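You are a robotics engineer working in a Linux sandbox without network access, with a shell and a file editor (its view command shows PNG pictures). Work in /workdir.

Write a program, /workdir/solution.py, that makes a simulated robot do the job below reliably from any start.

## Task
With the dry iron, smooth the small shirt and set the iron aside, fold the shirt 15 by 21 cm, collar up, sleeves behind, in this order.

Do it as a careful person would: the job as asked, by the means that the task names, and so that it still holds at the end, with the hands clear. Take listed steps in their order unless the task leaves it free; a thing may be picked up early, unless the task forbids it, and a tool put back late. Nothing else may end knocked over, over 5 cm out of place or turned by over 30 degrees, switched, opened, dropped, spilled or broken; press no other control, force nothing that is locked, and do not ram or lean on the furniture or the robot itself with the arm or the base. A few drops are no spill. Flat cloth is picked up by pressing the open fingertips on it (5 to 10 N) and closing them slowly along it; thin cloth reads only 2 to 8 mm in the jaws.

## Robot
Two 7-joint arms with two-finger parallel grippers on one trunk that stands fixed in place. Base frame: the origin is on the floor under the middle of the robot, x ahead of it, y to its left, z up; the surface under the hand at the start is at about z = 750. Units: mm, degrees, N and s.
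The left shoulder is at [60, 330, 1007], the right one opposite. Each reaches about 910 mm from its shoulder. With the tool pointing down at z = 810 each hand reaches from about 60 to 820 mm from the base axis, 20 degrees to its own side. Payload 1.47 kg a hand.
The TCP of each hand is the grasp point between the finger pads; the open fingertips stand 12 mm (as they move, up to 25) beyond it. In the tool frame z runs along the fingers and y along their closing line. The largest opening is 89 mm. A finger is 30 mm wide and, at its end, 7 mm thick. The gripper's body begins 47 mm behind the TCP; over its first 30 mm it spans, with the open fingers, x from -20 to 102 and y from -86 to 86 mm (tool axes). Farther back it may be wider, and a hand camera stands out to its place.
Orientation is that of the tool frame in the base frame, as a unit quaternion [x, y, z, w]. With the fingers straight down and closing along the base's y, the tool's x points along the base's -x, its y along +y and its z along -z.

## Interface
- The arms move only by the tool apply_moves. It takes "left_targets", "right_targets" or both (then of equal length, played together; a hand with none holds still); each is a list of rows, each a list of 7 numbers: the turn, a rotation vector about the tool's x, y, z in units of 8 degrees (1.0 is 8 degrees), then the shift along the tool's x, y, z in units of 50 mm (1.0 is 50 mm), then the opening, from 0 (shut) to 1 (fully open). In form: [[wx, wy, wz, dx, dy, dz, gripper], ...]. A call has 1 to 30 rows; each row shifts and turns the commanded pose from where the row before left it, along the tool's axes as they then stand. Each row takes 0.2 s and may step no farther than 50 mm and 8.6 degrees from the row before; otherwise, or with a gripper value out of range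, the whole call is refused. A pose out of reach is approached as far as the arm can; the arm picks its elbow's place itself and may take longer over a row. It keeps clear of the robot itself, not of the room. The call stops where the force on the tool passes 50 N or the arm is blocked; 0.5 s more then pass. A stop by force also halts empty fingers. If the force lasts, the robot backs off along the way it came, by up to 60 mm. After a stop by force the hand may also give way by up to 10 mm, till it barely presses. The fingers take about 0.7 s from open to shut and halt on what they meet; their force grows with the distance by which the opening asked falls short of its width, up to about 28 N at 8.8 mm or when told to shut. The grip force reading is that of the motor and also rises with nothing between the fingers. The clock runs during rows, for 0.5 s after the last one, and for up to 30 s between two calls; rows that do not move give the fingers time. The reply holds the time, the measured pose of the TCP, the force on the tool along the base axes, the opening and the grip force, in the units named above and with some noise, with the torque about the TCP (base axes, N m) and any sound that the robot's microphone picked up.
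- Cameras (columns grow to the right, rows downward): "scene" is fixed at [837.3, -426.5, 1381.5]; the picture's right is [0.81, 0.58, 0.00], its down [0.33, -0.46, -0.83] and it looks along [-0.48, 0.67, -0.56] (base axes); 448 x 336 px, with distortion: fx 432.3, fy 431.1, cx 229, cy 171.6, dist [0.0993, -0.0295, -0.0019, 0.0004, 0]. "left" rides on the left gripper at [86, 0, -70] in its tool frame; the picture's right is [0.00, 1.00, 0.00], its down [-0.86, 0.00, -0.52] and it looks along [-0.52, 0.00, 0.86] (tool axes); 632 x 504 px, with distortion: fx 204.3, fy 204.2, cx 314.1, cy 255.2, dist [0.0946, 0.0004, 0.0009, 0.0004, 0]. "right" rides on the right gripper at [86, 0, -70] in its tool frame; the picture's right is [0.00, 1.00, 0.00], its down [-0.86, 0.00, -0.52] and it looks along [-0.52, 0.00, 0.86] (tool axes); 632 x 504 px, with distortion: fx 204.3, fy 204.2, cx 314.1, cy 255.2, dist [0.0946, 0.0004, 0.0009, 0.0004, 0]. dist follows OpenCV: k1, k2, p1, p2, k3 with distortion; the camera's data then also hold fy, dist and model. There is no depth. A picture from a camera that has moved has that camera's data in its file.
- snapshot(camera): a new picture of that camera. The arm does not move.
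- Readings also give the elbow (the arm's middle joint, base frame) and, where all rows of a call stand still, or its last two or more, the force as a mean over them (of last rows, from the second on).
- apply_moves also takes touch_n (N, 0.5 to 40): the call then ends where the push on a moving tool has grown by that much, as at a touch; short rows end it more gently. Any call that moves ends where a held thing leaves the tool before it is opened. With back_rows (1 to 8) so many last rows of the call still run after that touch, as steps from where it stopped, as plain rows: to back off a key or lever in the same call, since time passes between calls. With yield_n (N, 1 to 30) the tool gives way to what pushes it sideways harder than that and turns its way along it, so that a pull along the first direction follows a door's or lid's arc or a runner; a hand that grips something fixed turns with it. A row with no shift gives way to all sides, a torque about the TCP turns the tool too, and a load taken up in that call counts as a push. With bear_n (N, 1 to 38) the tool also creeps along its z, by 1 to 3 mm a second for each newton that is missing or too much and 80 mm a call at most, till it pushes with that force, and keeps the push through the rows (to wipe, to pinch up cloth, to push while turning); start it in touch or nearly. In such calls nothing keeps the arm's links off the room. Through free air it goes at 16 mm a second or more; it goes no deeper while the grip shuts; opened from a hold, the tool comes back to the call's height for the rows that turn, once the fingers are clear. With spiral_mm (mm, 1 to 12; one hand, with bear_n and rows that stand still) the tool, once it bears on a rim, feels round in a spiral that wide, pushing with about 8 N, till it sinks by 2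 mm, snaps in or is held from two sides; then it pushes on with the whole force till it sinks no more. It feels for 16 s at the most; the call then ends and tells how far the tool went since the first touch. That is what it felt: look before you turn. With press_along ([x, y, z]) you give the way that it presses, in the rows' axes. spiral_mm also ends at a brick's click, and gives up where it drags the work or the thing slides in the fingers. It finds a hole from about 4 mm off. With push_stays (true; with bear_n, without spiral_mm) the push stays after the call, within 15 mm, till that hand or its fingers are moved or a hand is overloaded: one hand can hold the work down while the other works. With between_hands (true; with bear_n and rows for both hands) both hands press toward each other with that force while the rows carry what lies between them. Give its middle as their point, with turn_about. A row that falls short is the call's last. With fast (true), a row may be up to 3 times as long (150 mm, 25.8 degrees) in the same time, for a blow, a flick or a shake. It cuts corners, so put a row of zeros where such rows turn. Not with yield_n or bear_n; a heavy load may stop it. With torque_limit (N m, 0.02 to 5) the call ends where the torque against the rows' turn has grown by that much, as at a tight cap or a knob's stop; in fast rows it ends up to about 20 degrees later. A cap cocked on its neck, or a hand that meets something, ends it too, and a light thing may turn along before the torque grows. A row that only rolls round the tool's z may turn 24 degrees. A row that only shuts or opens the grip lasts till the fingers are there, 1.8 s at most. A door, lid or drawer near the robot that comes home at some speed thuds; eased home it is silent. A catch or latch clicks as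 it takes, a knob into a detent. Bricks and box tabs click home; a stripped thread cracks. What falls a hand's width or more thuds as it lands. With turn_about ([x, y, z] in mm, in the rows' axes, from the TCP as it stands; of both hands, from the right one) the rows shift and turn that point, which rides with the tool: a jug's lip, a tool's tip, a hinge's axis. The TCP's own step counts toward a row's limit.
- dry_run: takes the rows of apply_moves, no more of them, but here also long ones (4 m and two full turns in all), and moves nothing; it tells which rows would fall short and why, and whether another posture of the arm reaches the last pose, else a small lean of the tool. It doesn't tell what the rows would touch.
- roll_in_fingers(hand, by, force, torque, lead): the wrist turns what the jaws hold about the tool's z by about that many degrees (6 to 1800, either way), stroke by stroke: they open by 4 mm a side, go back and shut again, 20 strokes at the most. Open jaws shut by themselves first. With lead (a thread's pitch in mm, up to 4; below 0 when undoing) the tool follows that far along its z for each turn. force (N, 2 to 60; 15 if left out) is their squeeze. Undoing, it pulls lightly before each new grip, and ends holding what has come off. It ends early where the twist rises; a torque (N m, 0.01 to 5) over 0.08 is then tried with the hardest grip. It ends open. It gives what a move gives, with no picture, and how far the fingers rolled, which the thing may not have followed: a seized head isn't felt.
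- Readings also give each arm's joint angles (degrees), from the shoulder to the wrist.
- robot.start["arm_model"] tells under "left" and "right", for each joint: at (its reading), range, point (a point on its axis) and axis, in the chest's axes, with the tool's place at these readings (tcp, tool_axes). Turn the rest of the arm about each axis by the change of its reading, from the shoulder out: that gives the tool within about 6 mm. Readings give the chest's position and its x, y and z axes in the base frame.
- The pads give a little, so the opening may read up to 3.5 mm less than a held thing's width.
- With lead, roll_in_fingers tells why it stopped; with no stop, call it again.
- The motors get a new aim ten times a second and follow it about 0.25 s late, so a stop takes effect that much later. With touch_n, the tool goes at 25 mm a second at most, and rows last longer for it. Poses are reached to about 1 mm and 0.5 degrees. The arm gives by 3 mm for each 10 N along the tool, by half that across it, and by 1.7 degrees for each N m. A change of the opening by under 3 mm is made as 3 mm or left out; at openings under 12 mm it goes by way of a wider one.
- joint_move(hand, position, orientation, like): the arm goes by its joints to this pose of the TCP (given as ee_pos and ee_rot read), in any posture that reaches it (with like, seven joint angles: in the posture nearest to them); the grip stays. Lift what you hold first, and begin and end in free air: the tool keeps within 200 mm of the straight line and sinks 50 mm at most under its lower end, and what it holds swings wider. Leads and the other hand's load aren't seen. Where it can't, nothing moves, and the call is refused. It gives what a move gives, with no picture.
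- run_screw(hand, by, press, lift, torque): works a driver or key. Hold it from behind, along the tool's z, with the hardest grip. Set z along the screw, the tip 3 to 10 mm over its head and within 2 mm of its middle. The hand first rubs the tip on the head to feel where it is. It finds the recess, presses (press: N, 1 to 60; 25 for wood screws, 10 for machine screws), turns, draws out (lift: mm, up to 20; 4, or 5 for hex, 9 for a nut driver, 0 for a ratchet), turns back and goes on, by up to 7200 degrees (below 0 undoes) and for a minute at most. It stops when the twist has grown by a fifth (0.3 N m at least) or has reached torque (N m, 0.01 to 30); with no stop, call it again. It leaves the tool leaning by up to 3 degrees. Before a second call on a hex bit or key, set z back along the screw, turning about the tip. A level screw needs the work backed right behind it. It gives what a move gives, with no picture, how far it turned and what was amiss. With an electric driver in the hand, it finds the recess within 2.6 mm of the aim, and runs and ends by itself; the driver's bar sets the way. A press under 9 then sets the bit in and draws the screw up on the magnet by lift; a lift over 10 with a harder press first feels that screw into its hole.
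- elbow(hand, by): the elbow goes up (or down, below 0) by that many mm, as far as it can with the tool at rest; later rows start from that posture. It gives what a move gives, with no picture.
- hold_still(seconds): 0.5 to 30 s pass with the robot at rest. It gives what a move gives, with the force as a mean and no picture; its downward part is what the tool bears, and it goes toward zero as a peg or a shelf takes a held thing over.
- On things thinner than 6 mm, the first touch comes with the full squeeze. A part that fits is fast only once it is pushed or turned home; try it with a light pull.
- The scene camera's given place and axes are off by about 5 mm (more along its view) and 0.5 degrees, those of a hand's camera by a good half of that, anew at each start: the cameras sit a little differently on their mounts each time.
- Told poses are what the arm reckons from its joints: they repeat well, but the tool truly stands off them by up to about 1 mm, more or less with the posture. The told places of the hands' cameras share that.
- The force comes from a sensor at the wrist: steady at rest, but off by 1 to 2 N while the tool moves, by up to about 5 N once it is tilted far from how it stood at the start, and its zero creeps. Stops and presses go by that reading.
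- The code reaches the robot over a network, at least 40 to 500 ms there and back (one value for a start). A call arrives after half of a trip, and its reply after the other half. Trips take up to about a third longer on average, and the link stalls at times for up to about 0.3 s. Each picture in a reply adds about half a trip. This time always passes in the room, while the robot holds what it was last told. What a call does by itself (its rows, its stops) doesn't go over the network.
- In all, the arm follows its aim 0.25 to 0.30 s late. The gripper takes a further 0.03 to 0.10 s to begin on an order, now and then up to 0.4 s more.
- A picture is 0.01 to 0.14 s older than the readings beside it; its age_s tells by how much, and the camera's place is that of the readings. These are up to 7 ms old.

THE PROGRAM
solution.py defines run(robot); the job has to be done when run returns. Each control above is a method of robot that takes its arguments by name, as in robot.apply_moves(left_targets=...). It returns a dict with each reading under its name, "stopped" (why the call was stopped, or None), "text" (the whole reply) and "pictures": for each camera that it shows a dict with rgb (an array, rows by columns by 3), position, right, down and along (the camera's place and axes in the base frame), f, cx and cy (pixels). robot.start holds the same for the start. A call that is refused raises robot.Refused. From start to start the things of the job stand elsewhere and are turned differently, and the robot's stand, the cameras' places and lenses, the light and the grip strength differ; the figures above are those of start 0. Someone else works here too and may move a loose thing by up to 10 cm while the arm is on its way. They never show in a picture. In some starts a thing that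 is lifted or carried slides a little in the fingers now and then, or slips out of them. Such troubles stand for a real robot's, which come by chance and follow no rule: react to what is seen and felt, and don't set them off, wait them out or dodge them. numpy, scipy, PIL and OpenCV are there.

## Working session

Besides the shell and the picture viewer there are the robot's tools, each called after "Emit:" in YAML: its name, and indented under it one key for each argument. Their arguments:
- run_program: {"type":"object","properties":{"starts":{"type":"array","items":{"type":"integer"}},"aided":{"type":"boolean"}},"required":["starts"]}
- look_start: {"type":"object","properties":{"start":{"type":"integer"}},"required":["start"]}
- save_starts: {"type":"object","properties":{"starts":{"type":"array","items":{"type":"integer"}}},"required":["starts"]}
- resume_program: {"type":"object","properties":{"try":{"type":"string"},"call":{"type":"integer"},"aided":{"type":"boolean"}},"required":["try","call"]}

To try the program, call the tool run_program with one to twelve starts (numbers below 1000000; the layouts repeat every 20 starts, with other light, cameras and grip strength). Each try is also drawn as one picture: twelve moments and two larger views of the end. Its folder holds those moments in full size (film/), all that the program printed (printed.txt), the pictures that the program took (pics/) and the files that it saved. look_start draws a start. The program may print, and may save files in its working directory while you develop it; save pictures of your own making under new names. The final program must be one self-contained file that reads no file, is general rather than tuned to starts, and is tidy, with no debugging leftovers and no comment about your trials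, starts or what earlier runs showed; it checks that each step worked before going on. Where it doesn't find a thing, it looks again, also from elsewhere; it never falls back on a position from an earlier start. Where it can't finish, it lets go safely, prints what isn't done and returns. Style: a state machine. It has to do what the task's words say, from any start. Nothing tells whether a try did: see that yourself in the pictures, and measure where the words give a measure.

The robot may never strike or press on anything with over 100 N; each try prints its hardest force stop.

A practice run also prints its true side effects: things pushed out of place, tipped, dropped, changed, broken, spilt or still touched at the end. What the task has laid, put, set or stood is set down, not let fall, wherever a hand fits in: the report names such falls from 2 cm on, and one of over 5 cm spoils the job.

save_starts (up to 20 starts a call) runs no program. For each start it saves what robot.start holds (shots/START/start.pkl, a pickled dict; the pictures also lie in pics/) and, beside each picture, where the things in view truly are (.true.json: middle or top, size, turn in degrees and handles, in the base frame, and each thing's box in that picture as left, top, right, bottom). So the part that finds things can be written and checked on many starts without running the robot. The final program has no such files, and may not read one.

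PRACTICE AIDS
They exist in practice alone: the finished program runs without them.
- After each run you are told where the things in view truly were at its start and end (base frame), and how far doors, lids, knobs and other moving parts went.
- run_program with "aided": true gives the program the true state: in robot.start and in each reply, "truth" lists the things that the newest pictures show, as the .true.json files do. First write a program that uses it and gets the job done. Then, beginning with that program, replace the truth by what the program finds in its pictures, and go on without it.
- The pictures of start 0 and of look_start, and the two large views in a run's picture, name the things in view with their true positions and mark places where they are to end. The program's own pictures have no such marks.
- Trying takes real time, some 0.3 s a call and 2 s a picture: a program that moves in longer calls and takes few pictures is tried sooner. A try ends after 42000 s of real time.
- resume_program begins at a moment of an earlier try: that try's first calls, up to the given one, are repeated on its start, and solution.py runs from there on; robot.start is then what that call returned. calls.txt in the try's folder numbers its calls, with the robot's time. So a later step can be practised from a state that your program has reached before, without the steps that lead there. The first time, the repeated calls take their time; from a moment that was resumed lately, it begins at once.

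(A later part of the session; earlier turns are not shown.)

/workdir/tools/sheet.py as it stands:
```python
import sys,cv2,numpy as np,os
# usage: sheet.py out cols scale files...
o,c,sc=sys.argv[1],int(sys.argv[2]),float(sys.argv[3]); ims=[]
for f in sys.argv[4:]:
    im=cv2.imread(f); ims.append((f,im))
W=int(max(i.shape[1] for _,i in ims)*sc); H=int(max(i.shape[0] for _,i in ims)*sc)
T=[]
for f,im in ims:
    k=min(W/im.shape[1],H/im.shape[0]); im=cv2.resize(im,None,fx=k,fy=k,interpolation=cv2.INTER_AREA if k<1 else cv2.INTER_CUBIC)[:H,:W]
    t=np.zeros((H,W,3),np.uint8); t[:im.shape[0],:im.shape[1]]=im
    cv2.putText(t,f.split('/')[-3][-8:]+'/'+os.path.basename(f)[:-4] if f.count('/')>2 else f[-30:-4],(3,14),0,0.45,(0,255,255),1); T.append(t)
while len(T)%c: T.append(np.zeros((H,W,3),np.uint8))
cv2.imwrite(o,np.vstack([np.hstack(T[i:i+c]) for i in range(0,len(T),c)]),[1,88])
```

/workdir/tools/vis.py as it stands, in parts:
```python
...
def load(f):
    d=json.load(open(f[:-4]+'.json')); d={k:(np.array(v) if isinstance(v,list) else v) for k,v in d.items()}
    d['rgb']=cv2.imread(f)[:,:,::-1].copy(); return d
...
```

Emit:
run_program:
  starts: [200,201,202,203,205,206,208,211,214,217,218,219]
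  aided: true

```text
start 200: the program ran to its end; ended at 55 s after 47 calls; force stops 0; side effects: none; picture: runs/009_start200/film.png
truly, at the start (base frame, mm): dry iron middle [618.0, 351.0, 816.0], turned 0.0 degrees; small shirt middle [498.0, -20.0, 752.0], its own corners (two of the hem, then the upper outer ends) [[651.0, 159.0, 751.0], [699.0, -144.0, 751.0], [352.0, -176.0, 753.0], [311.0, 84.0, 753.0]], the middle of its top edge [299.0, -52.0, 756.0], 100% lying open; socket switch middle [568.0, 472.0, 797.0], turned to 11.0 degrees (shut -11.0, open 11.0)
truly, at the end (base frame, mm): dry iron middle [540.0, 186.0, 811.0], turned 83.0 degrees; small shirt middle [498.0, -20.0, 752.0], its own corners (two of the hem, then the upper outer ends) [[651.0, 159.0, 751.0], [699.0, -144.0, 751.0], [352.0, -177.0, 753.0], [311.0, 84.0, 753.0]], the middle of its top edge [299.0, -52.0, 756.0], 100% lying open; heat dial of the iron middle [544.0, 232.0, 873.0], turned to 270.0 degrees (shut 0.0, open 270.0); ironing basin middle [369.0, -535.0, 780.0], turned -91.0 degrees; iron rest middle [618.0, 350.0, 755.0], turned -88.0 degrees; socket switch middle [568.0, 472.0, 797.0], turned to 11.0 degrees (shut -11.0, open 11.0); iron plug middle [635.0, 472.0, 800.0], turned 0.0 degrees; yellow duster middle [564.0, -600.0, 753.0], its own corners [[496.0, -526.0, 753.0], [492.0, -663.0, 754.0], [629.0, -672.0, 753.0], [633.0, -534.0, 755.0]], 100% lying open; handkerchief middle [626.0, -376.0, 751.0], its own corners [[501.0, -245.0, 751.0], [492.0, -483.0, 752.0], [735.0, -496.0, 752.0], [744.0, -258.0, 751.0]], 100% lying open; water spray bottle middle [565.0, -715.0, 862.0], turned 180.0 degrees
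truly, parts that move: socket switch turns from -11 (shut) to 11 (open) degrees: 11 at the start, 11 to 11 on the way, 11 at the end; heat dial of the iron turns from 0 (shut) to 270 (open) degrees: 270 at the start, 270 to 270 on the way, 270 at the end; water spray bottle trigger turns from 0 (shut) to 20 (open) degrees: -0 at the start, -0 to -0 on the way, -0 at the end

start 201: the program ran to its end; ended at 28 s after 20 calls; force stops 0; side effects: none; picture: runs/009_start201/film.png
truly, at the start (base frame, mm): dry iron middle [618.0, 300.0, 816.0], turned 0.0 degrees; small shirt middle [504.0, -70.0, 752.0], its own corners (two of the hem, then the upper outer ends) [[347.0, -247.0, 751.0], [305.0, 57.0, 752.0], [652.0, 84.0, 753.0], [688.0, -176.0, 754.0]], the middle of its top edge [702.0, -42.0, 756.0], 100% lying open; heat dial of the iron middle [666.0, 302.0, 876.0], turned to 270.0 degrees (shut 0.0, open 270.0); socket switch middle [568.0, 422.0, 797.0], turned to 11.0 degrees (shut -11.0, open 11.0); iron plug middle [635.0, 422.0, 800.0], turned 0.0 degrees; iron rest middle [618.0, 300.0, 755.0], turned -88.0 degrees; plastic hanger middle [790.0, 608.0, 1147.0], turned -90.0 degrees
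truly, at the end (base frame, mm): dry iron middle [598.0, 233.0, 815.0], turned 35.0 degrees; small shirt middle [504.0, -70.0, 752.0], its own corners (two of the hem, then the upper outer ends) [[347.0, -247.0, 751.0], [305.0, 57.0, 752.0], [652.0, 84.0, 753.0], [688.0, -176.0, 754.0]], the middle of its top edge [702.0, -42.0, 756.0], 100% lying open; heat dial of the iron middle [637.0, 256.0, 877.0], turned to 270.0 degrees (shut 0.0, open 270.0); iron rest middle [618.0, 300.0, 755.0], turned -88.0 degrees; socket switch middle [568.0, 422.0, 797.0], turned to 11.0 degrees (shut -11.0, open 11.0); iron plug middle [635.0, 422.0, 800.0], turned 0.0 degrees; ironing basin middle [364.0, -577.0, 780.0], turned -94.0 degrees; handkerchief middle [626.0, -426.0, 751.0], its own corners [[501.0, -295.0, 751.0], [492.0, -533.0, 752.0], [734.0, -546.0, 752.0], [744.0, -309.0, 751.0]], 100% lying open; yellow duster middle [564.0, -650.0, 753.0], its own corners [[495.0, -576.0, 753.0], [492.0, -714.0, 754.0], [629.0, -722.0, 753.0], [632.0, -584.0, 755.0]], 100% lying open; iron cord middle [941.0, 279.0, 692.0]; water spray bottle middle [565.0, -765.0, 862.0], turned 180.0 degrees
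truly, parts that move: heat dial of the iron turns from 0 (shut) to 270 (open) degrees: 270 at the start, 270 to 270 on the way, 270 at the end; socket switch turns from -11 (shut) to 11 (open) degrees: 11 at the start, 11 to 11 on the way, 11 at the end

start 202: the program ran to its end; ended at 81 s after 47 calls; force stops 0; side effects: none; picture: runs/009_start202/film.png
truly, at the start (base frame, mm): dry iron middle [568.0, 250.0, 816.0], turned 0.0 degrees; small shirt middle [448.0, -120.0, 752.0], its own corners (two of the hem, then the upper outer ends) [[632.0, 27.0, 751.0], [621.0, -280.0, 752.0], [275.0, -245.0, 753.0], [284.0, 17.0, 753.0]], the middle of its top edge [247.0, -113.0, 756.0], 100% lying open; heat dial of the iron middle [616.0, 252.0, 876.0], turned to 270.0 degrees (shut 0.0, open 270.0); socket switch middle [518.0, 372.0, 797.0], turned to 11.0 degrees (shut -11.0, open 11.0); iron plug middle [585.0, 372.0, 800.0], turned 0.0 degrees; iron rest middle [568.0, 250.0, 755.0], turned -88.0 degrees; plastic hanger middle [700.0, 558.0, 1147.0], turned -90.0 degrees
truly, at the end (base frame, mm): dry iron middle [519.0, 145.0, 812.0], turned 56.0 degrees; small shirt middle [448.0, -120.0, 752.0], its own corners (two of the hem, then the upper outer ends) [[632.0, 27.0, 751.0], [621.0, -280.0, 752.0], [275.0, -245.0, 753.0], [284.0, 17.0, 753.0]], the middle of its top edge [247.0, -113.0, 756.0], 100% lying open; heat dial of the iron middle [545.0, 182.0, 874.0], turned to 270.0 degrees (shut 0.0, open 270.0); iron rest middle [568.0, 250.0, 755.0], turned -88.0 degrees; socket switch middle [518.0, 372.0, 797.0], turned to 11.0 degrees (shut -11.0, open 11.0); iron plug middle [585.0, 372.0, 800.0], turned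 0.0 degrees; ironing basin middle [313.0, -640.0, 780.0], turned -95.0 degrees; handkerchief middle [576.0, -476.0, 751.0], its own corners [[451.0, -345.0, 751.0], [442.0, -583.0, 752.0], [684.0, -596.0, 752.0], [694.0, -359.0, 751.0]], 100% lying open; yellow duster middle [514.0, -700.0, 753.0], its own corners [[445.0, -626.0, 753.0], [442.0, -764.0, 754.0], [579.0, -772.0, 753.0], [582.0, -634.0, 755.0]], 100% lying open; water spray bottle middle [515.0, -815.0, 862.0], turned 180.0 degrees
truly, parts that move: heat dial of the iron turns from 0 (shut) to 270 (open) degrees: 270 at the start, 270 to 270 on the way, 270 at the end; socket switch turns from -11 (shut) to 11 (open) degrees: 11 at the start, 11 to 11 on the way, 11 at the end

start 203: the program ran to its end; ended at 58 s after 45 calls; force stops 0; side effects: none; picture: runs/009_start203/film.png
truly, at the start (base frame, mm): dry iron middle [718.0, 350.0, 816.0], turned 0.0 degrees; small shirt middle [598.0, -20.0, 752.0], its own corners (two of the hem, then the upper outer ends) [[791.0, 116.0, 751.0], [761.0, -190.0, 751.0], [418.0, -134.0, 753.0], [443.0, 127.0, 754.0]], the middle of its top edge [398.0, 0.0, 756.0], 100% lying open; socket switch middle [668.0, 472.0, 797.0], turned to 11.0 degrees (shut -11.0, open 11.0); heat dial of the iron middle [766.0, 352.0, 876.0], turned to 270.0 degrees (shut 0.0, open 270.0); iron plug middle [735.0, 472.0, 800.0], turned 0.0 degrees; iron rest middle [718.0, 350.0, 755.0], turned -88.0 degrees
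truly, at the end (base frame, mm): dry iron middle [647.0, 193.0, 811.0], turned 85.0 degrees; small shirt middle [601.0, -22.0, 752.0], its own corners (two of the hem, then the upper outer ends) [[791.0, 114.0, 751.0], [765.0, -191.0, 751.0], [421.0, -136.0, 751.0], [447.0, 124.0, 752.0]], the middle of its top edge [402.0, -3.0, 756.0], 100% lying open; heat dial of the iron middle [650.0, 238.0, 873.0], turned to 270.0 degrees (shut 0.0, open 270.0); ironing basin middle [464.0, -502.0, 780.0], turned -86.0 degrees; iron rest middle [718.0, 350.0, 755.0], turned -88.0 degrees; socket switch middle [668.0, 472.0, 797.0], turned to 11.0 degrees (shut -11.0, open 11.0); iron plug middle [735.0, 472.0, 800.0], turned 0.0 degrees; yellow duster middle [664.0, -600.0, 753.0], its own corners [[595.0, -526.0, 753.0], [592.0, -664.0, 754.0], [729.0, -672.0, 753.0], [732.0, -534.0, 755.0]], 100% lying open; handkerchief middle [726.0, -376.0, 751.0], its own corners [[601.0, -245.0, 751.0], [592.0, -483.0, 752.0], [834.0, -496.0, 752.0], [844.0, -259.0, 751.0]], 100% lying open
truly, parts that move: socket switch turns from -11 (shut) to 11 (open) degrees: 11 at the start, 11 to 11 on the way, 11 at the end; heat dial of the iron turns from 0 (shut) to 270 (open) degrees: 270 at the start, 270 to 270 on the way, 270 at the end

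start 205: the program ran to its end; ended at 17 s after 10 calls; force stops 0; side effects: none; picture: runs/009_start205/film.png
truly, at the start (base frame, mm): dry iron middle [768.0, 250.0, 816.0], turned 0.0 degrees; small shirt middle [654.0, -120.0, 752.0], its own corners (two of the hem, then the upper outer ends) [[509.0, -306.0, 751.0], [447.0, -5.0, 751.0], [792.0, 43.0, 754.0], [845.0, -215.0, 754.0]], the middle of its top edge [850.0, -79.0, 756.0], 100% lying open
truly, at the end (base frame, mm): dry iron middle [768.0, 250.0, 816.0], turned 0.0 degrees; small shirt middle [654.0, -120.0, 752.0], its own corners (two of the hem, then the upper outer ends) [[509.0, -306.0, 751.0], [447.0, -5.0, 751.0], [792.0, 43.0, 754.0], [845.0, -215.0, 754.0]], the middle of its top edge [850.0, -79.0, 756.0], 100% lying open; heat dial of the iron middle [816.0, 252.0, 876.0], turned to 270.0 degrees (shut 0.0, open 270.0); socket switch middle [718.0, 372.0, 797.0], turned to 11.0 degrees (shut -11.0, open 11.0); iron plug middle [785.0, 372.0, 800.0], turned 0.0 degrees; iron rest middle [768.0, 250.0, 755.0], turned -88.0 degrees; ironing basin middle [512.0, -628.0, 780.0], turned -88.0 degrees
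truly, parts that move: socket switch turns from -11 (shut) to 11 (open) degrees: 11 at the start, 11 to 11 on the way, 11 at the end; heat dial of the iron turns from 0 (shut) to 270 (open) degrees: 270 at the start, 270 to 270 on the way, 270 at the end

start 206: the program ran to its end; ended at 20 s after 10 calls; force stops 0; side effects: none; picture: runs/009_start206/film.png
truly, at the start (base frame, mm): dry iron middle [768.0, 400.0, 816.0], turned 0.0 degrees; small shirt middle [648.0, 30.0, 752.0], its own corners (two of the hem, then the upper outer ends) [[851.0, 150.0, 751.0], [797.0, -152.0, 751.0], [459.0, -70.0, 753.0], [505.0, 189.0, 754.0]], the middle of its top edge [450.0, 66.0, 756.0], 100% lying open; socket switch middle [718.0, 522.0, 797.0], turned to 11.0 degrees (shut -11.0, open 11.0)
truly, at the end (base frame, mm): dry iron middle [768.0, 400.0, 816.0], turned 0.0 degrees; small shirt middle [648.0, 30.0, 752.0], its own corners (two of the hem, then the upper outer ends) [[851.0, 150.0, 751.0], [797.0, -152.0, 751.0], [459.0, -70.0, 753.0], [505.0, 189.0, 754.0]], the middle of its top edge [450.0, 66.0, 756.0], 100% lying open; heat dial of the iron middle [816.0, 402.0, 876.0], turned to 270.0 degrees (shut 0.0, open 270.0); socket switch middle [718.0, 522.0, 797.0], turned to 11.0 degrees (shut -11.0, open 11.0); iron plug middle [785.0, 522.0, 800.0], turned 0.0 degrees; ironing basin middle [517.0, -458.0, 780.0], turned -87.0 degrees; iron rest middle [768.0, 400.0, 755.0], turned -88.0 degrees; plastic hanger middle [900.0, 708.0, 1147.0], turned -90.0 degrees; plastic hanger middle [940.0, 708.0, 1147.0], turned -90.0 degrees
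truly, parts that move: socket switch turns from -11 (shut) to 11 (open) degrees: 11 at the start, 11 to 11 on the way, 11 at the end; heat dial of the iron turns from 0 (shut) to 270 (open) degrees: 270 at the start, 270 to 270 on the way, 270 at the end

start 208: the program ran to its end; ended at 74 s after 47 calls; force stops 0; side effects: none; picture: runs/009_start208/film.png
truly, at the start (base frame, mm): dry iron middle [668.0, 400.0, 816.0], turned 0.0 degrees; small shirt middle [548.0, 30.0, 752.0], its own corners (two of the hem, then the upper outer ends) [[733.0, 176.0, 751.0], [721.0, -131.0, 751.0], [374.0, -95.0, 753.0], [385.0, 168.0, 754.0]], the middle of its top edge [347.0, 38.0, 756.0], 100% lying open; socket switch middle [618.0, 522.0, 797.0], turned to 11.0 degrees (shut -11.0, open 11.0); heat dial of the iron middle [716.0, 402.0, 876.0], turned to 270.0 degrees (shut 0.0, open 270.0); iron plug middle [685.0, 522.0, 800.0], turned 0.0 degrees; iron rest middle [668.0, 400.0, 755.0], turned -88.0 degrees
truly, at the end (base frame, mm): dry iron middle [558.0, 186.0, 808.0], turned 111.0 degrees; small shirt middle [548.0, 30.0, 752.0], its own corners (two of the hem, then the upper outer ends) [[733.0, 176.0, 751.0], [721.0, -131.0, 751.0], [374.0, -95.0, 753.0], [385.0, 168.0, 753.0]], the middle of its top edge [347.0, 38.0, 756.0], 100% lying open; heat dial of the iron middle [540.0, 231.0, 868.0], turned to 270.0 degrees (shut 0.0, open 270.0); ironing basin middle [415.0, -486.0, 780.0], turned -95.0 degrees; iron rest middle [668.0, 400.0, 755.0], turned -88.0 degrees; yellow duster middle [614.0, -550.0, 753.0], its own corners [[545.0, -476.0, 753.0], [542.0, -614.0, 754.0], [679.0, -622.0, 753.0], [683.0, -484.0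, 755.0]], 100% lying open; socket switch middle [618.0, 522.0, 797.0], turned to 11.0 degrees (shut -11.0, open 11.0); water spray bottle middle [615.0, -665.0, 862.0], turned 180.0 degrees; iron plug middle [685.0, 522.0, 800.0], turned 0.0 degrees; handkerchief middle [676.0, -326.0, 751.0], its own corners [[551.0, -195.0, 751.0], [542.0, -433.0, 752.0], [784.0, -446.0, 752.0], [794.0, -209.0, 751.0]], 100% lying open
truly, parts that move: socket switch turns from -11 (shut) to 11 (open) degrees: 11 at the start, 11 to 11 on the way, 11 at the end; heat dial of the iron turns from 0 (shut) to 270 (open) degrees: 270 at the start, 270 to 270 on the way, 270 at the end

start 211: the program ran to its end; ended at 61 s after 47 calls; force stops 0; side effects: none; picture: runs/009_start211/film.png
truly, at the start (base frame, mm): dry iron middle [668.0, 200.0, 816.0], turned 0.0 degrees; small shirt middle [548.0, -170.0, 752.0], its own corners (two of the hem, then the upper outer ends) [[727.0, -17.0, 751.0], [727.0, -324.0, 751.0], [379.0, -301.0, 753.0], [380.0, -38.0, 753.0]], the middle of its top edge [347.0, -170.0, 756.0], 100% lying open; socket switch middle [618.0, 322.0, 797.0], turned to 11.0 degrees (shut -11.0, open 11.0); heat dial of the iron middle [716.0, 202.0, 876.0], turned to 270.0 degrees (shut 0.0, open 270.0); iron plug middle [685.0, 322.0, 800.0], turned 0.0 degrees; iron rest middle [668.0, 200.0, 755.0], turned -88.0 degrees
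truly, at the end (base frame, mm): dry iron middle [656.0, 148.0, 815.0], turned 35.0 degrees; small shirt middle [548.0, -170.0, 752.0], its own corners (two of the hem, then the upper outer ends) [[727.0, -17.0, 751.0], [727.0, -324.0, 751.0], [379.0, -302.0, 753.0], [380.0, -38.0, 753.0]], the middle of its top edge [347.0, -170.0, 756.0], 100% lying open; heat dial of the iron middle [695.0, 174.0, 877.0], turned to 270.0 degrees (shut 0.0, open 270.0); iron rest middle [668.0, 200.0, 755.0], turned -88.0 degrees; socket switch middle [618.0, 322.0, 797.0], turned to 11.0 degrees (shut -11.0, open 11.0); iron plug middle [685.0, 322.0, 800.0], turned 0.0 degrees; ironing basin middle [404.0, -695.0, 780.0], turned -91.0 degrees; handkerchief middle [676.0, -526.0, 751.0], its own corners [[551.0, -395.0, 751.0], [542.0, -633.0, 752.0], [784.0, -646.0, 752.0], [794.0, -409.0, 751.0]], 100% lying open; iron cord middle [989.0, 173.0, 691.0]
truly, parts that move: socket switch turns from -11 (shut) to 11 (open) degrees: 11 at the start, 11 to 11 on the way, 11 at the end; heat dial of the iron turns from 0 (shut) to 270 (open) degrees: 270 at the start, 270 to 270 on the way, 270 at the end

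start 214: the program ran to its end; ended at 69 s after 47 calls; force stops 0; side effects: none; picture: runs/009_start214/film.png
truly, at the start (base frame, mm): dry iron middle [718.0, 250.0, 816.0], turned 0.0 degrees; small shirt middle [598.0, -120.0, 752.0], its own corners (two of the hem, then the upper outer ends) [[799.0, 5.0, 751.0], [751.0, -299.0, 751.0], [411.0, -224.0, 753.0], [452.0, 36.0, 753.0]], the middle of its top edge [399.0, -89.0, 756.0], 100% lying open; socket switch middle [668.0, 372.0, 797.0], turned to 11.0 degrees (shut -11.0, open 11.0); heat dial of the iron middle [766.0, 252.0, 876.0], turned to 270.0 degrees (shut 0.0, open 270.0); iron plug middle [735.0, 372.0, 800.0], turned 0.0 degrees; iron rest middle [718.0, 250.0, 755.0], turned -88.0 degrees
truly, at the end (base frame, mm): dry iron middle [616.0, 44.0, 808.0], turned 108.0 degrees; small shirt middle [598.0, -120.0, 752.0], its own corners (two of the hem, then the upper outer ends) [[798.0, 5.0, 751.0], [751.0, -299.0, 751.0], [411.0, -224.0, 753.0], [452.0, 36.0, 753.0]], the middle of its top edge [399.0, -89.0, 756.0], 100% lying open; heat dial of the iron middle [600.0, 89.0, 868.0], turned to 270.0 degrees (shut 0.0, open 270.0); ironing basin middle [467.0, -611.0, 780.0], turned -92.0 degrees; iron rest middle [718.0, 250.0, 755.0], turned -88.0 degrees; socket switch middle [668.0, 372.0, 797.0], turned to 11.0 degrees (shut -11.0, open 11.0); iron plug middle [735.0, 372.0, 800.0], turned 0.0 degrees; handkerchief middle [726.0, -476.0, 751.0], its own corners [[601.0, -345.0, 751.0], [592.0, -583.0, 752.0], [834.0, -596.0, 752.0], [844.0, -359.0, 751.0]], 100% lying open
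truly, parts that move: socket switch turns from -11 (shut) to 11 (open) degrees: 11 at the start, 11 to 11 on the way, 11 at the end; heat dial of the iron turns from 0 (shut) to 270 (open) degrees: 270 at the start, 270 to 270 on the way, 270 at the end

start 217: the program ran to its end; ended at 81 s after 47 calls; force stops 0; side effects: none; picture: runs/009_start217/film.png
truly, at the start (base frame, mm): dry iron middle [718.0, 400.0, 816.0], turned 0.0 degrees; small shirt middle [598.0, 30.0, 752.0], its own corners (two of the hem, then the upper outer ends) [[792.0, 164.0, 751.0], [760.0, -141.0, 751.0], [417.0, -83.0, 753.0], [445.0, 179.0, 754.0]], the middle of its top edge [398.0, 51.0, 756.0], 100% lying open; socket switch middle [668.0, 522.0, 797.0], turned to 11.0 degrees (shut -11.0, open 11.0); heat dial of the iron middle [766.0, 402.0, 876.0], turned to 270.0 degrees (shut 0.0, open 270.0); iron plug middle [735.0, 522.0, 800.0], turned 0.0 degrees; iron rest middle [718.0, 400.0, 755.0], turned -88.0 degrees
truly, at the end (base frame, mm): dry iron middle [593.0, 66.0, 809.0], turned 126.0 degrees; small shirt middle [598.0, 30.0, 752.0], its own corners (two of the hem, then the upper outer ends) [[792.0, 164.0, 751.0], [760.0, -141.0, 751.0], [417.0, -83.0, 753.0], [444.0, 179.0, 753.0]], the middle of its top edge [398.0, 51.0, 756.0], 100% lying open; heat dial of the iron middle [564.0, 104.0, 869.0], turned to 270.0 degrees (shut 0.0, open 270.0); ironing basin middle [465.0, -521.0, 780.0], turned -86.0 degrees; yellow duster middle [664.0, -550.0, 753.0], its own corners [[595.0, -476.0, 753.0], [592.0, -614.0, 754.0], [729.0, -622.0, 753.0], [733.0, -484.0, 755.0]], 100% lying open; handkerchief middle [726.0, -326.0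, 751.0], its own corners [[601.0, -195.0, 751.0], [592.0, -433.0, 752.0], [834.0, -446.0, 752.0], [844.0, -209.0, 751.0]], 100% lying open; iron rest middle [718.0, 400.0, 755.0], turned -88.0 degrees; water spray bottle middle [665.0, -665.0, 862.0], turned 180.0 degrees
truly, parts that move: socket switch turns from -11 (shut) to 11 (open) degrees: 11 at the start, 11 to 11 on the way, 11 at the end; heat dial of the iron turns from 0 (shut) to 270 (open) degrees: 270 at the start, 270 to 270 on the way, 270 at the end

start 218: the program ran to its end; ended at 20 s after 10 calls; force stops 0; side effects: none; picture: runs/009_start218/film.png
truly, at the start (base frame, mm): dry iron middle [768.0, 400.0, 816.0], turned 0.0 degrees; small shirt middle [654.0, 29.0, 752.0], its own corners (two of the hem, then the upper outer ends) [[449.0, -89.0, 751.0], [505.0, 213.0, 751.0], [843.0, 128.0, 753.0], [795.0, -130.0, 753.0]], the middle of its top edge [851.0, -7.0, 756.0], 100% lying open; heat dial of the iron middle [816.0, 402.0, 876.0], turned to 270.0 degrees (shut 0.0, open 270.0); iron rest middle [768.0, 400.0, 755.0], turned -88.0 degrees; handkerchief middle [776.0, -326.0, 751.0], its own corners [[651.0, -195.0, 751.0], [642.0, -433.0, 752.0], [884.0, -446.0, 752.0], [894.0, -209.0, 751.0]], 100% lying open
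truly, at the end (base frame, mm): dry iron middle [768.0, 400.0, 816.0], turned 0.0 degrees; small shirt middle [654.0, 29.0, 752.0], its own corners (two of the hem, then the upper outer ends) [[449.0, -89.0, 751.0], [505.0, 213.0, 751.0], [843.0, 128.0, 753.0], [795.0, -130.0, 753.0]], the middle of its top edge [851.0, -7.0, 756.0], 100% lying open; heat dial of the iron middle [816.0, 402.0, 876.0], turned to 270.0 degrees (shut 0.0, open 270.0); socket switch middle [718.0, 522.0, 797.0], turned to 11.0 degrees (shut -11.0, open 11.0); ironing basin middle [506.0, -473.0, 780.0], turned -88.0 degrees; iron plug middle [785.0, 522.0, 800.0], turned 0.0 degrees; iron rest middle [768.0, 400.0, 755.0], turned -88.0 degrees
truly, parts that move: heat dial of the iron turns from 0 (shut) to 270 (open) degrees: 270 at the start, 270 to 270 on the way, 270 at the end; socket switch turns from -11 (shut) to 11 (open) degrees: 11 at the start, 11 to 11 on the way, 11 at the end

start 219: the program ran to its end; ended at 75 s after 45 calls; force stops 0; side effects: none; picture: runs/009_start219/film.png
truly, at the start (base frame, mm): dry iron middle [618.0, 350.0, 816.0], turned 0.0 degrees; small shirt middle [504.0, -20.0, 752.0], its own corners (two of the hem, then the upper outer ends) [[337.0, -187.0, 751.0], [313.0, 119.0, 751.0], [661.0, 124.0, 753.0], [681.0, -138.0, 754.0]], the middle of its top edge [704.0, -4.0, 756.0], 100% lying open; heat dial of the iron middle [666.0, 352.0, 876.0], turned to 270.0 degrees (shut 0.0, open 270.0); socket switch middle [568.0, 472.0, 797.0], turned to 11.0 degrees (shut -11.0, open 11.0); iron plug middle [635.0, 472.0, 800.0], turned 0.0 degrees; iron rest middle [618.0, 350.0, 755.0], turned -88.0 degrees
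truly, at the end (base frame, mm): dry iron middle [597.0, 289.0, 816.0], turned 36.0 degrees; small shirt middle [504.0, -20.0, 752.0], its own corners (two of the hem, then the upper outer ends) [[337.0, -187.0, 751.0], [313.0, 119.0, 751.0], [661.0, 124.0, 752.0], [681.0, -138.0, 753.0]], the middle of its top edge [704.0, -4.0, 756.0], 100% lying open; heat dial of the iron middle [635.0, 312.0, 878.0], turned to 270.0 degrees (shut 0.0, open 270.0); iron rest middle [618.0, 350.0, 755.0], turned -88.0 degrees; ironing basin middle [365.0, -509.0, 780.0], turned -86.0 degrees; socket switch middle [568.0, 472.0, 797.0], turned to 11.0 degrees (shut -11.0, open 11.0); iron plug middle [635.0, 472.0, 800.0], turned 0.0 degrees; yellow duster middle [564.0, -600.0, 753.0], its own corners [[495.0, -526.0, 753.0], [492.0, -664.0, 754.0], [629.0, -672.0, 753.0], [632.0, -534.0, 755.0]], 100% lying open; handkerchief middle [626.0, -376.0, 751.0], its own corners [[501.0, -245.0, 751.0], [492.0, -483.0, 752.0], [734.0, -496.0, 752.0], [744.0, -259.0, 751.0]], 100% lying open; water spray bottle middle [565.0, -715.0, 862.0], turned 180.0 degrees; iron cord middle [939.0, 317.0, 691.0]
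truly, parts that move: heat dial of the iron turns from 0 (shut) to 270 (open) degrees: 270 at the start, 270 to 270 on the way, 270 at the end; socket switch turns from -11 (shut) to 11 (open) degrees: 11 at the start, 11 to 11 on the way, 11 at the end
```

```bash
cd /workdir; mkdir -p data; for d in runs/009_*; do n=${d##*start}; cp $d/pics.pkl data/p$n.pkl; done; for n in 201 205 206 218; do echo == $n; cat runs/009_start$n/log.txt | cut -c1-260 | tail -9; done; for n in 200 202 203 208 211 214 217 219; do echo == $n; grep -E "^(variant|lift|touch|pivot|up|before|dropped|SHORT)" runs/009_start$n/log.txt | sed -E 's/T\[[^]]*\]//; s/iron h\[[^]]*\]//' | cut -c1-150;  done
```

```text
== 201
    s.last=s.r.apply_moves(**a,**kw)
           ~~~~~~~~~~~~~~~^^^^^^^^^^
           ~~~~~~~~~~~~^^
Refused: row 1 steps farther than a row can; nothing moved

== 205
    b.last=b.r.joint_move(hand=h,position=[float(v) for v in p],orientation=[float(v) for v in R.as_quat()],like=like); b.cmd[h]=b.meas(h)
           ~~~~~~~~~~~~~~^^^^^^^^^^^^^^^^^^^^^^^^^^^^^^^^^^^^^^^^^^^^^^^^^^^^^^^^^^^^^^^^^^^^^^^^^^^^^^^^^^^^^^^^^^^^^
           ~~~~~~~~~~~~^^
Refused: it found no way there; nothing moved

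== 206
    b.last=b.r.joint_move(hand=h,position=[float(v) for v in p],orientation=[float(v) for v in R.as_quat()],like=like); b.cmd[h]=b.meas(h)
           ~~~~~~~~~~~~~~^^^^^^^^^^^^^^^^^^^^^^^^^^^^^^^^^^^^^^^^^^^^^^^^^^^^^^^^^^^^^^^^^^^^^^^^^^^^^^^^^^^^^^^^^^^^^
           ~~~~~~~~~~~~^^
Refused: it found no way there; nothing moved

== 218
    b.last=b.r.joint_move(hand=h,position=[float(v) for v in p],orientation=[float(v) for v in R.as_quat()],like=like); b.cmd[h]=b.meas(h)
           ~~~~~~~~~~~~~~^^^^^^^^^^^^^^^^^^^^^^^^^^^^^^^^^^^^^^^^^^^^^^^^^^^^^^^^^^^^^^^^^^^^^^^^^^^^^^^^^^^^^^^^^^^^^
           ~~~~~~~~~~~~^^
Refused: it found no way there; nothing moved

== 200
variant 4
lift t25.2 [590, 353, 889] F[0.1, 0.1, -8.9]  gap28.0 j7=-156  yaw0.0 tilt0 along 3.6 side -1.0 up 4.2
touch t35.8 [503, -19, 854] F[0.8, 0.5, -7.9]  gap28.5 j7=14  yaw138.0 tilt1 along 5.1 side 0.4 up 0.8
pivot about 4 loose True
pivot 30 t39.6 [502, -18, 854] F[0.1, 0.9, 0.0]  gap28.0 j7=30  yaw138.0 tilt0 along 3.1 side 0.4 up -0.2
pivot 0 t43.1 [503, -19, 854] F[0.7, 1.1, 0.0]  gap28.5 j7=14  yaw138.0 tilt0 along 5.0 side 0.2 up 0.0
up t44.5 [502, -20, 889] F[0.8, 0.5, -9.1]  gap28.5 j7=13  yaw138.0 tilt0 along 5.4 side 0.8 up -0.1
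before drop t51.0 [545, 166, 890] F[-0.3, 0.5, -9.0]  gap28.5 j7=-59  yaw87.0 tilt1
dropped t52.2 [544, 166, 891] F[-0.2, 0.2, -0.1]  gap53.6 j7=-59  yaw83.0 tilt2 gap: 88.8
== 202
variant 2
lift t34.5 [540, 251, 889] F[0.9, -0.3, -9.3]  gap27.9 j7=-146  yaw0.0 tilt0 along 4.5 side 0.0 up 3.9
touch t50.3 [451, -121, 850] F[1.2, 0.0, -5.7]  gap27.9 j7=24  yaw138.0 tilt0 along 4.1 side -0.6 up 4.0
pivot about 8 loose True
pivot 30 t55.9 [448, -119, 849] F[-0.3, -0.4, 0.3]  gap27.9 j7=51  yaw138.0 tilt0 along -0.7 side -0.3 up 4.8
pivot 0 t61.0 [451, -121, 850] F[0.1, 0.3, 1.1]  gap27.9 j7=24  yaw138.0 tilt0 along 2.7 side -0.1 up 3.6
up t63.7 [452, -120, 889] F[1.0, 0.2, -9.1]  gap27.9 j7=22  yaw138.0 tilt0 along 3.4 side -0.4 up 3.2
before drop t74.2 [509, 122, 889] F[0.2, 0.0, -8.7]  gap27.9 j7=-82  yaw61.0 tilt0
dropped t75.9 [509, 122, 889] F[0.2, -0.1, 0.2]  gap53.7 j7=-81  yaw56.0 tilt3 ap: 88.8
== 203
variant 5
lift t27.5 [690, 352, 888] F[-0.1, 0.5, -9.1]  gap28.4 j7=-150  yaw0.0 tilt7 along 3.8 side 0.3 up -1.2
touch t39.4 [601, -20, 854] F[0.9, -0.1, -4.7]  gap28.4 j7=18  yaw138.0 tilt0 along 3.2 side -0.1 up -0.4
pivot about 8 loose False
pivot 30 t41.5 [598, -17, 855] F[1.4, -1.1, -0.4]  gap28.1 j7=38  yaw138.0 tilt0 along 1.5 side -0.2 up -1.2
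pivot 0 t43.8 [600, -20, 854] F[0.0, 0.6, -7.1]  gap28.1 j7=18  yaw138.0 tilt3 along 1.1 side -0.6 up 2.4
up t45.5 [602, -20, 888] F[0.7, 0.5, -9.3]  gap28.1 j7=18  yaw138.0 tilt3 along 1.1 side -0.2 up 2.5
before drop t53.0 [646, 166, 889] F[-0.5, 0.3, -8.8]  gap28.1 j7=-46  yaw87.0 tilt3
dropped t54.1 [646, 166, 889] F[0.0, 0.1, 0.0]  gap53.6 j7=-46  yaw85.0 tilt2 gap: 88.7
== 208
variant 6
lift t31.8 [640, 401, 888] F[0.4, -0.1, -9.8]  gap28.0 j7=-161  yaw0.0 tilt0 along 4.5 side -0.2 up 3.9
touch t46.6 [553, 28, 850] F[0.8, -0.4, -6.5]  gap28.0 j7=7  yaw138.0 tilt0 along 4.3 side 0.1 up 3.7
pivot about 0 loose True
pivot 30 t51.7 [553, 28, 850] F[0.2, 0.3, 0.5]  gap28.0 j7=15  yaw138.0 tilt0 along 4.1 side 0.2 up 4.2
pivot 0 t56.5 [553, 28, 850] F[0.0, 0.5, -0.1]  gap28.0 j7=7  yaw138.0 tilt0 along 3.9 side 0.0 up 4.1
up t58.9 [551, 30, 889] F[1.1, 0.2, -9.5]  gap28.0 j7=5  yaw138.0 tilt0 along 4.7 side -0.1 up 3.2
before drop t67.7 [582, 161, 888] F[0.0, 0.1, -8.9]  gap28.0 j7=-33  yaw113.0 tilt0
dropped t69.0 [582, 161, 889] F[0.1, -0.2, -0.3]  gap53.6 j7=-34  yaw111.0 tilt0 gap: 88.8
== 211
variant 0
lift t26.7 [641, 201, 888] F[0.5, 0.1, -9.4]  gap28.0 j7=-144  yaw0.0 tilt0 along 3.4 side -0.4 up 4.1
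touch t38.2 [553, -171, 855] F[0.8, -0.4, -5.9]  gap28.5 j7=12  yaw138.0 tilt0 along 3.3 side -0.0 up -0.7
pivot about 0 loose True
pivot 30 t42.8 [554, -171, 854] F[0.1, 0.9, 2.1]  gap28.0 j7=31  yaw138.0 tilt0 along 3.2 side 0.6 up -0.1
pivot 0 t46.4 [553, -171, 853] F[0.7, 0.3, 0.1]  gap28.5 j7=12  yaw138.0 tilt0 along 3.1 side 0.2 up 0.6
up t48.5 [552, -170, 888] F[0.3, 0.2, -8.9]  gap28.5 j7=12  yaw138.0 tilt0 along 2.6 side 0.4 up 0.7
before drop t57.1 [621, 128, 888] F[0.3, 0.6, -8.0]  gap28.5 j7=-106  yaw35.0 tilt8
dropped t58.4 [621, 128, 888] F[0.2, 0.1, 0.1]  gap52.8 j7=-106  yaw35.0 tilt3 _gap: 88.8
== 214
variant 6
lift t29.8 [690, 252, 889] F[0.6, -0.3, -9.0]  gap28.0 j7=-151  yaw0.0 tilt0 along 3.9 side 0.8 up 3.1
touch t43.6 [602, -120, 851] F[0.8, 0.1, -6.6]  gap28.0 j7=7  yaw138.0 tilt0 along 3.4 side -0.8 up 2.8
pivot about 0 loose True
pivot 30 t48.9 [601, -120, 850] F[1.7, 0.1, 0.4]  gap28.0 j7=22  yaw138.0 tilt0 along 2.6 side -0.8 up 3.8
pivot 0 t53.0 [601, -120, 850] F[0.8, 0.2, -0.7]  gap28.0 j7=7  yaw138.0 tilt0 along 2.2 side -0.6 up 4.3
up t55.7 [601, -120, 888] F[1.1, 0.7, -9.2]  gap28.0 j7=6  yaw138.0 tilt0 along 2.3 side -1.0 up 4.7
before drop t62.8 [632, 11, 888] F[0.1, -0.4, -9.0]  gap28.0 j7=-26  yaw112.0 tilt0
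dropped t64.9 [631, 10, 887] F[0.5, 0.0, -0.3]  gap53.6 j7=-26  yaw108.0 tilt0 gap: 88.8
== 217
variant 10
lift t34.4 [690, 402, 889] F[0.2, -0.3, -8.7]  gap28.0 j7=-156  yaw0.0 tilt0 along 4.1 side 1.1 up 3.1
touch t50.1 [601, 30, 851] F[0.9, 0.0, -6.1]  gap28.0 j7=16  yaw138.0 tilt0 along 5.3 side -1.3 up 3.2
pivot about 4 loose True
pivot 30 t55.3 [599, 31, 850] F[-0.1, -0.4, 0.1]  gap28.0 j7=34  yaw138.0 tilt0 along 2.5 side -1.5 up 3.8
pivot 0 t60.6 [601, 30, 851] F[-0.4, 0.3, 0.2]  gap28.0 j7=16  yaw138.0 tilt0 along 4.5 side -1.2 up 3.3
up t63.1 [602, 30, 889] F[0.6, 0.1, -9.0]  gap28.0 j7=15  yaw138.0 tilt0 along 4.4 side -1.6 up 2.3
before drop t73.2 [602, 30, 889] F[0.7, 0.3, -9.1]  gap28.0 j7=15  yaw138.0 tilt0
dropped t75.4 [601, 30, 888] F[0.1, -0.2, 0.6]  gap53.6 j7=15  yaw126.0 tilt0 gap: 88.8
== 219
variant 1
lift t32.9 [591, 352, 889] F[0.7, 0.5, -8.6]  gap27.9 j7=-156  yaw0.0 tilt0 along 3.1 side -0.6 up 3.7
touch t48.7 [500, -21, 850] F[0.4, 0.2, -5.9]  gap27.9 j7=15  yaw138.0 tilt1 along 3.7 side 0.5 up 3.6
pivot about 4 loose False
pivot 30 t51.8 [498, -19, 852] F[1.6, -0.6, 0.2]  gap27.9 j7=30  yaw138.0 tilt0 along 2.7 side 0.6 up 1.6
pivot 0 t54.8 [500, -21, 850] F[0.4, 0.2, -6.1]  gap27.9 j7=14  yaw138.0 tilt2 along 1.7 side 0.6 up 4.6
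up t57.4 [499, -19, 888] F[0.8, 0.3, -9.5]  gap27.9 j7=12  yaw138.0 tilt2 along 1.2 side 0.7 up 4.6
before drop t68.2 [571, 278, 889] F[-0.5, 0.0, -8.8]  gap27.9 j7=-121  yaw35.0 tilt2
dropped t69.8 [571, 278, 889] F[0.0, 0.0, -0.2]  gap53.7 j7=-121  yaw36.0 tilt6 r_gap: 88.9
```

```bash
cd /workdir; head -14 runs/009_start201/log.txt | cut -c1-200; tail -8 runs/009_start201/calls.txt | cut -c1-300; cat > tools/dump.py <<'E'
import sys,pickle,cv2,numpy as np,os
# dump.py out cols scale n:tag ...
fs=[]
os.makedirs('/tmp/d',exist_ok=True)
for a in sys.argv[4:]:
    n,t=a.split(':'); P=pickle.load(open(f'/workdir/data/p{n}.pkl','rb'))
    if t not in P: continue
    f=f'/tmp/{n}_{t}.png'; cv2.imwrite(f,P[t]['pic']['rgb'][:,:,::-1]); fs.append(f)
os.system(f'python3 /workdir/tools/sheet.py {sys.argv[1]} {sys.argv[2]} {sys.argv[3]} '+' '.join(fs))
E
python3 tools/dump.py out/s.jpg 3 1 200:l_survey 200:l_over 200:l_hover140 200:l_hover60 200:l_grip 200:l_carry0.25 200:l_carry0.5 200:l_restA 200:l_restB
```

```text
variant 11
[survey] t=8.6 real=20 
    l [519.8, 330.4, 1069.9] F [0.5, -0.4, 0.4] gap 88.8 0.2 q [-2, -26, 2, 137, 1, 38, -1]
    r [410.0, -70.1, 1050.0] F [0.3, 0.0, -0.1] gap 88.8 0.0 q [46, -25, -1, 136, -29, 50, 61]
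[above] t=19.8 real=61 
    l [590.0, 302.5, 1001.1] F [0.3, -0.1, -0.1] gap 88.8 0.1 q [-58, 31, 78, 96, -30, 78, -156]
[shut] t=23.9 real=75 
    l [590.2, 301.3, 856.7] F [0.6, 0.0, -0.1] gap 28.1 28.0 q [-54, 39, 67, 109, -42, 60, -149]
lift t26.1 [590, 302, 889] F[1.2, -0.4, -9.0] T[0.08, 0.13, 0.04] gap28.1 j7=-151 iron h[594.0, 302.0, 893.0] yaw0.0 tilt0 along 3.5 side 0.5 up 3.7
Traceback (most recent call last):
  File "solution.py", line 118, in run
    try: main(robot)
         ~~~~^^^^^^^
  File "solution.py", line 150, in main
12 21.3 s apply_moves
13 21.4 s snapshot
14 22.7 s apply_moves
15 23.9 s apply_moves
16 24.0 s snapshot
17 26.1 s apply_moves
18 28.1 s apply_moves
19 28.2 s snapshot
```

View /workdir/out/s.jpg

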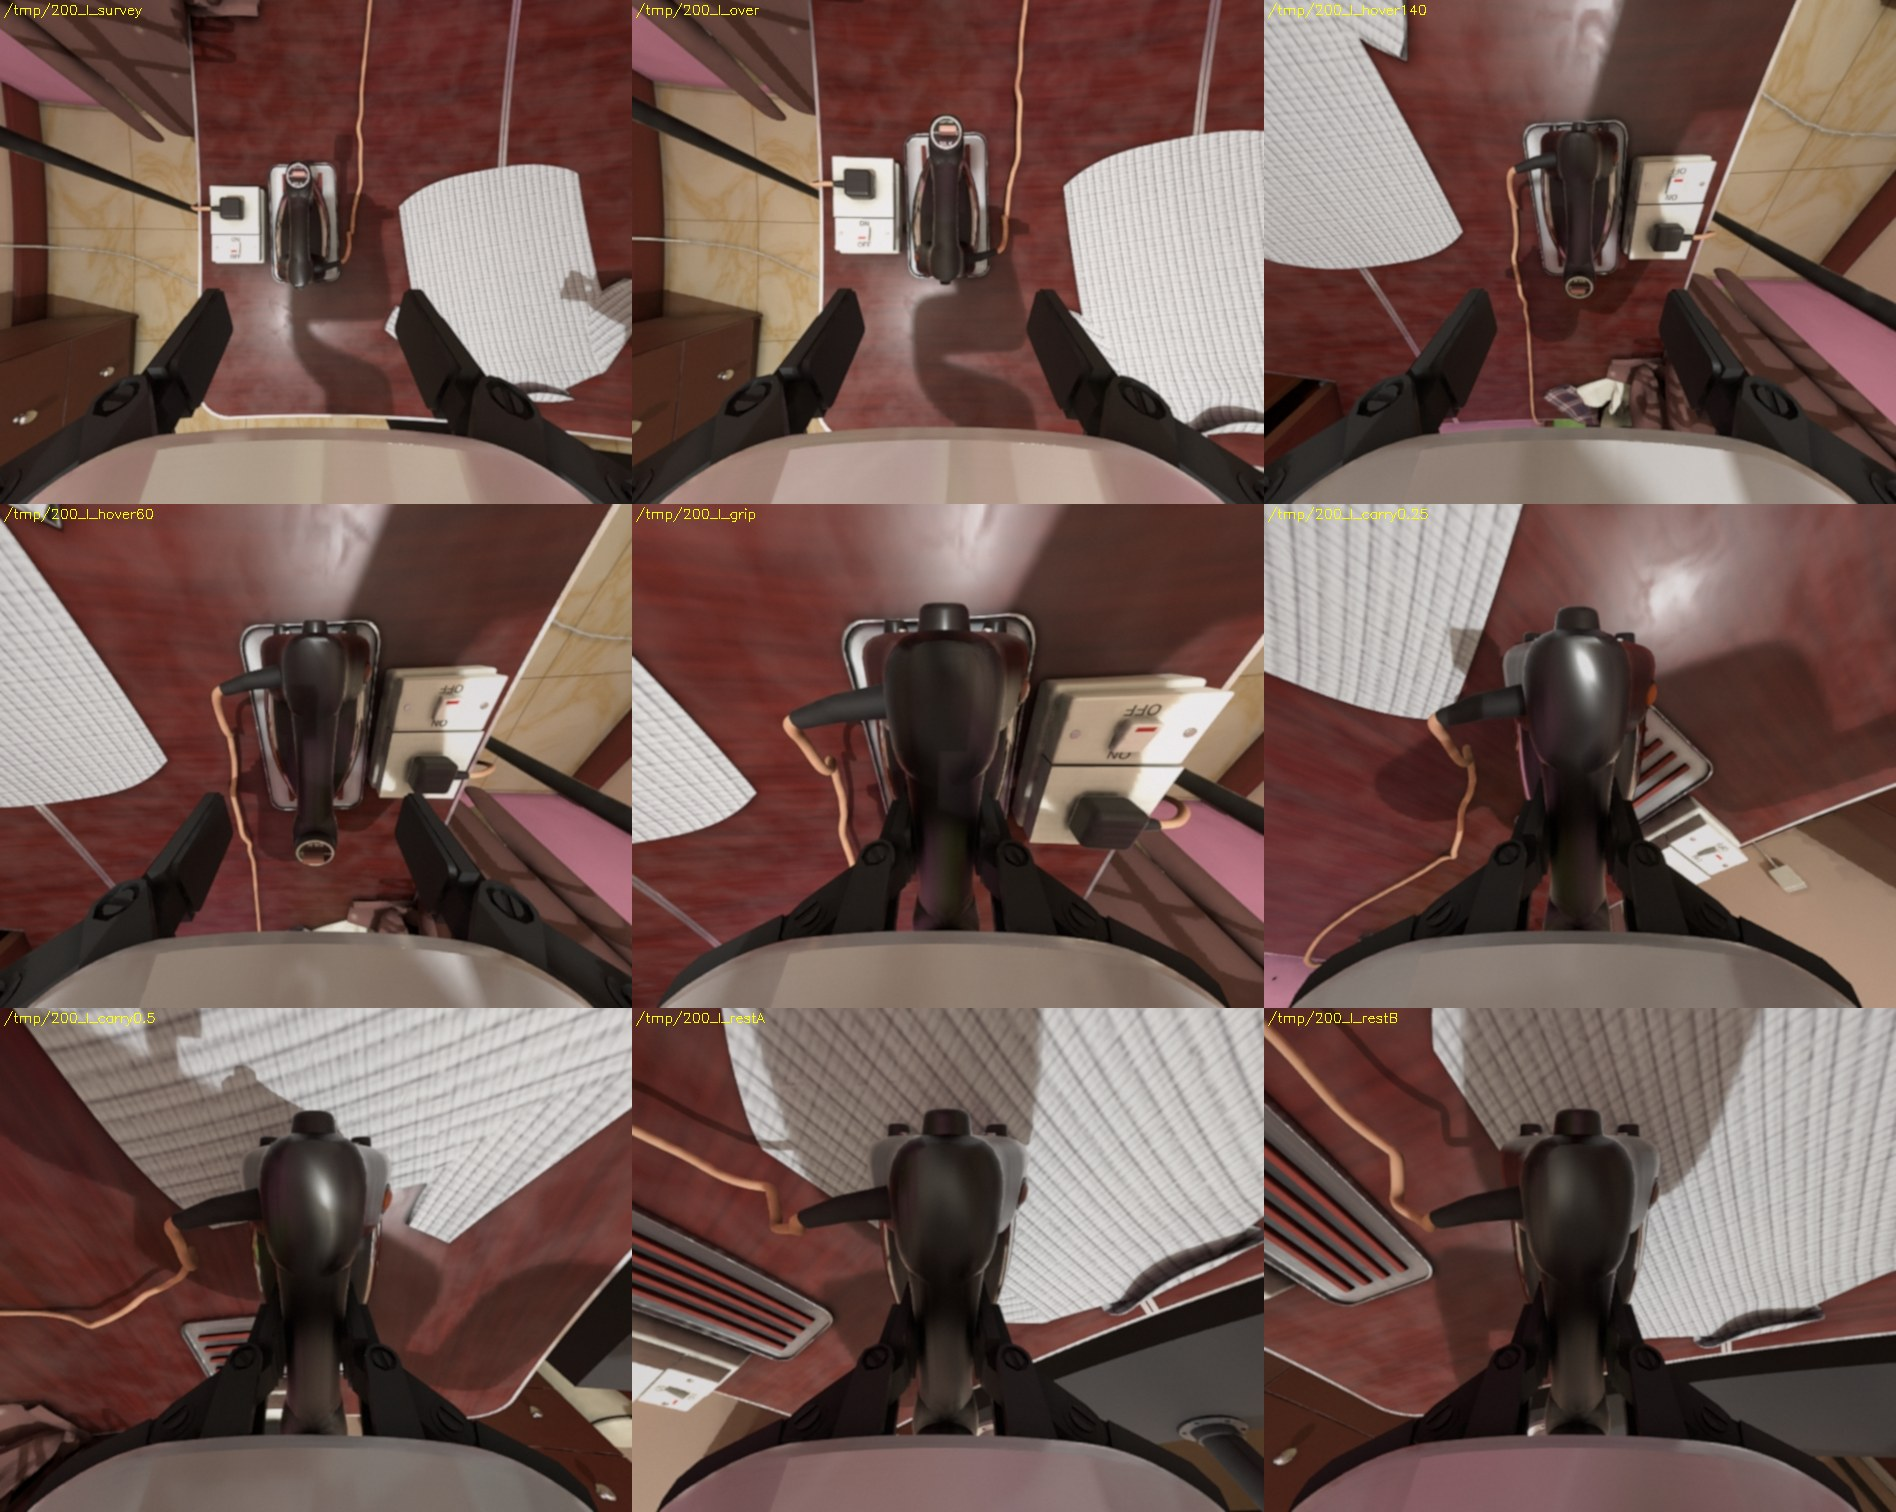

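```bash
cd /workdir; python3 tools/dump.py out/s.jpg 4 0.75 200:l_drop60 202:l_drop60 203:l_drop60 208:l_drop60 211:l_drop60 214:l_drop60 217:l_drop60 219:l_drop60 201:l_hover60 202:l_hover60 203:l_hover60 208:l_hover60 211:l_hover60 214:l_hover60 217:l_hover60 201:l_carry0.25
```

```text
(no output)
```

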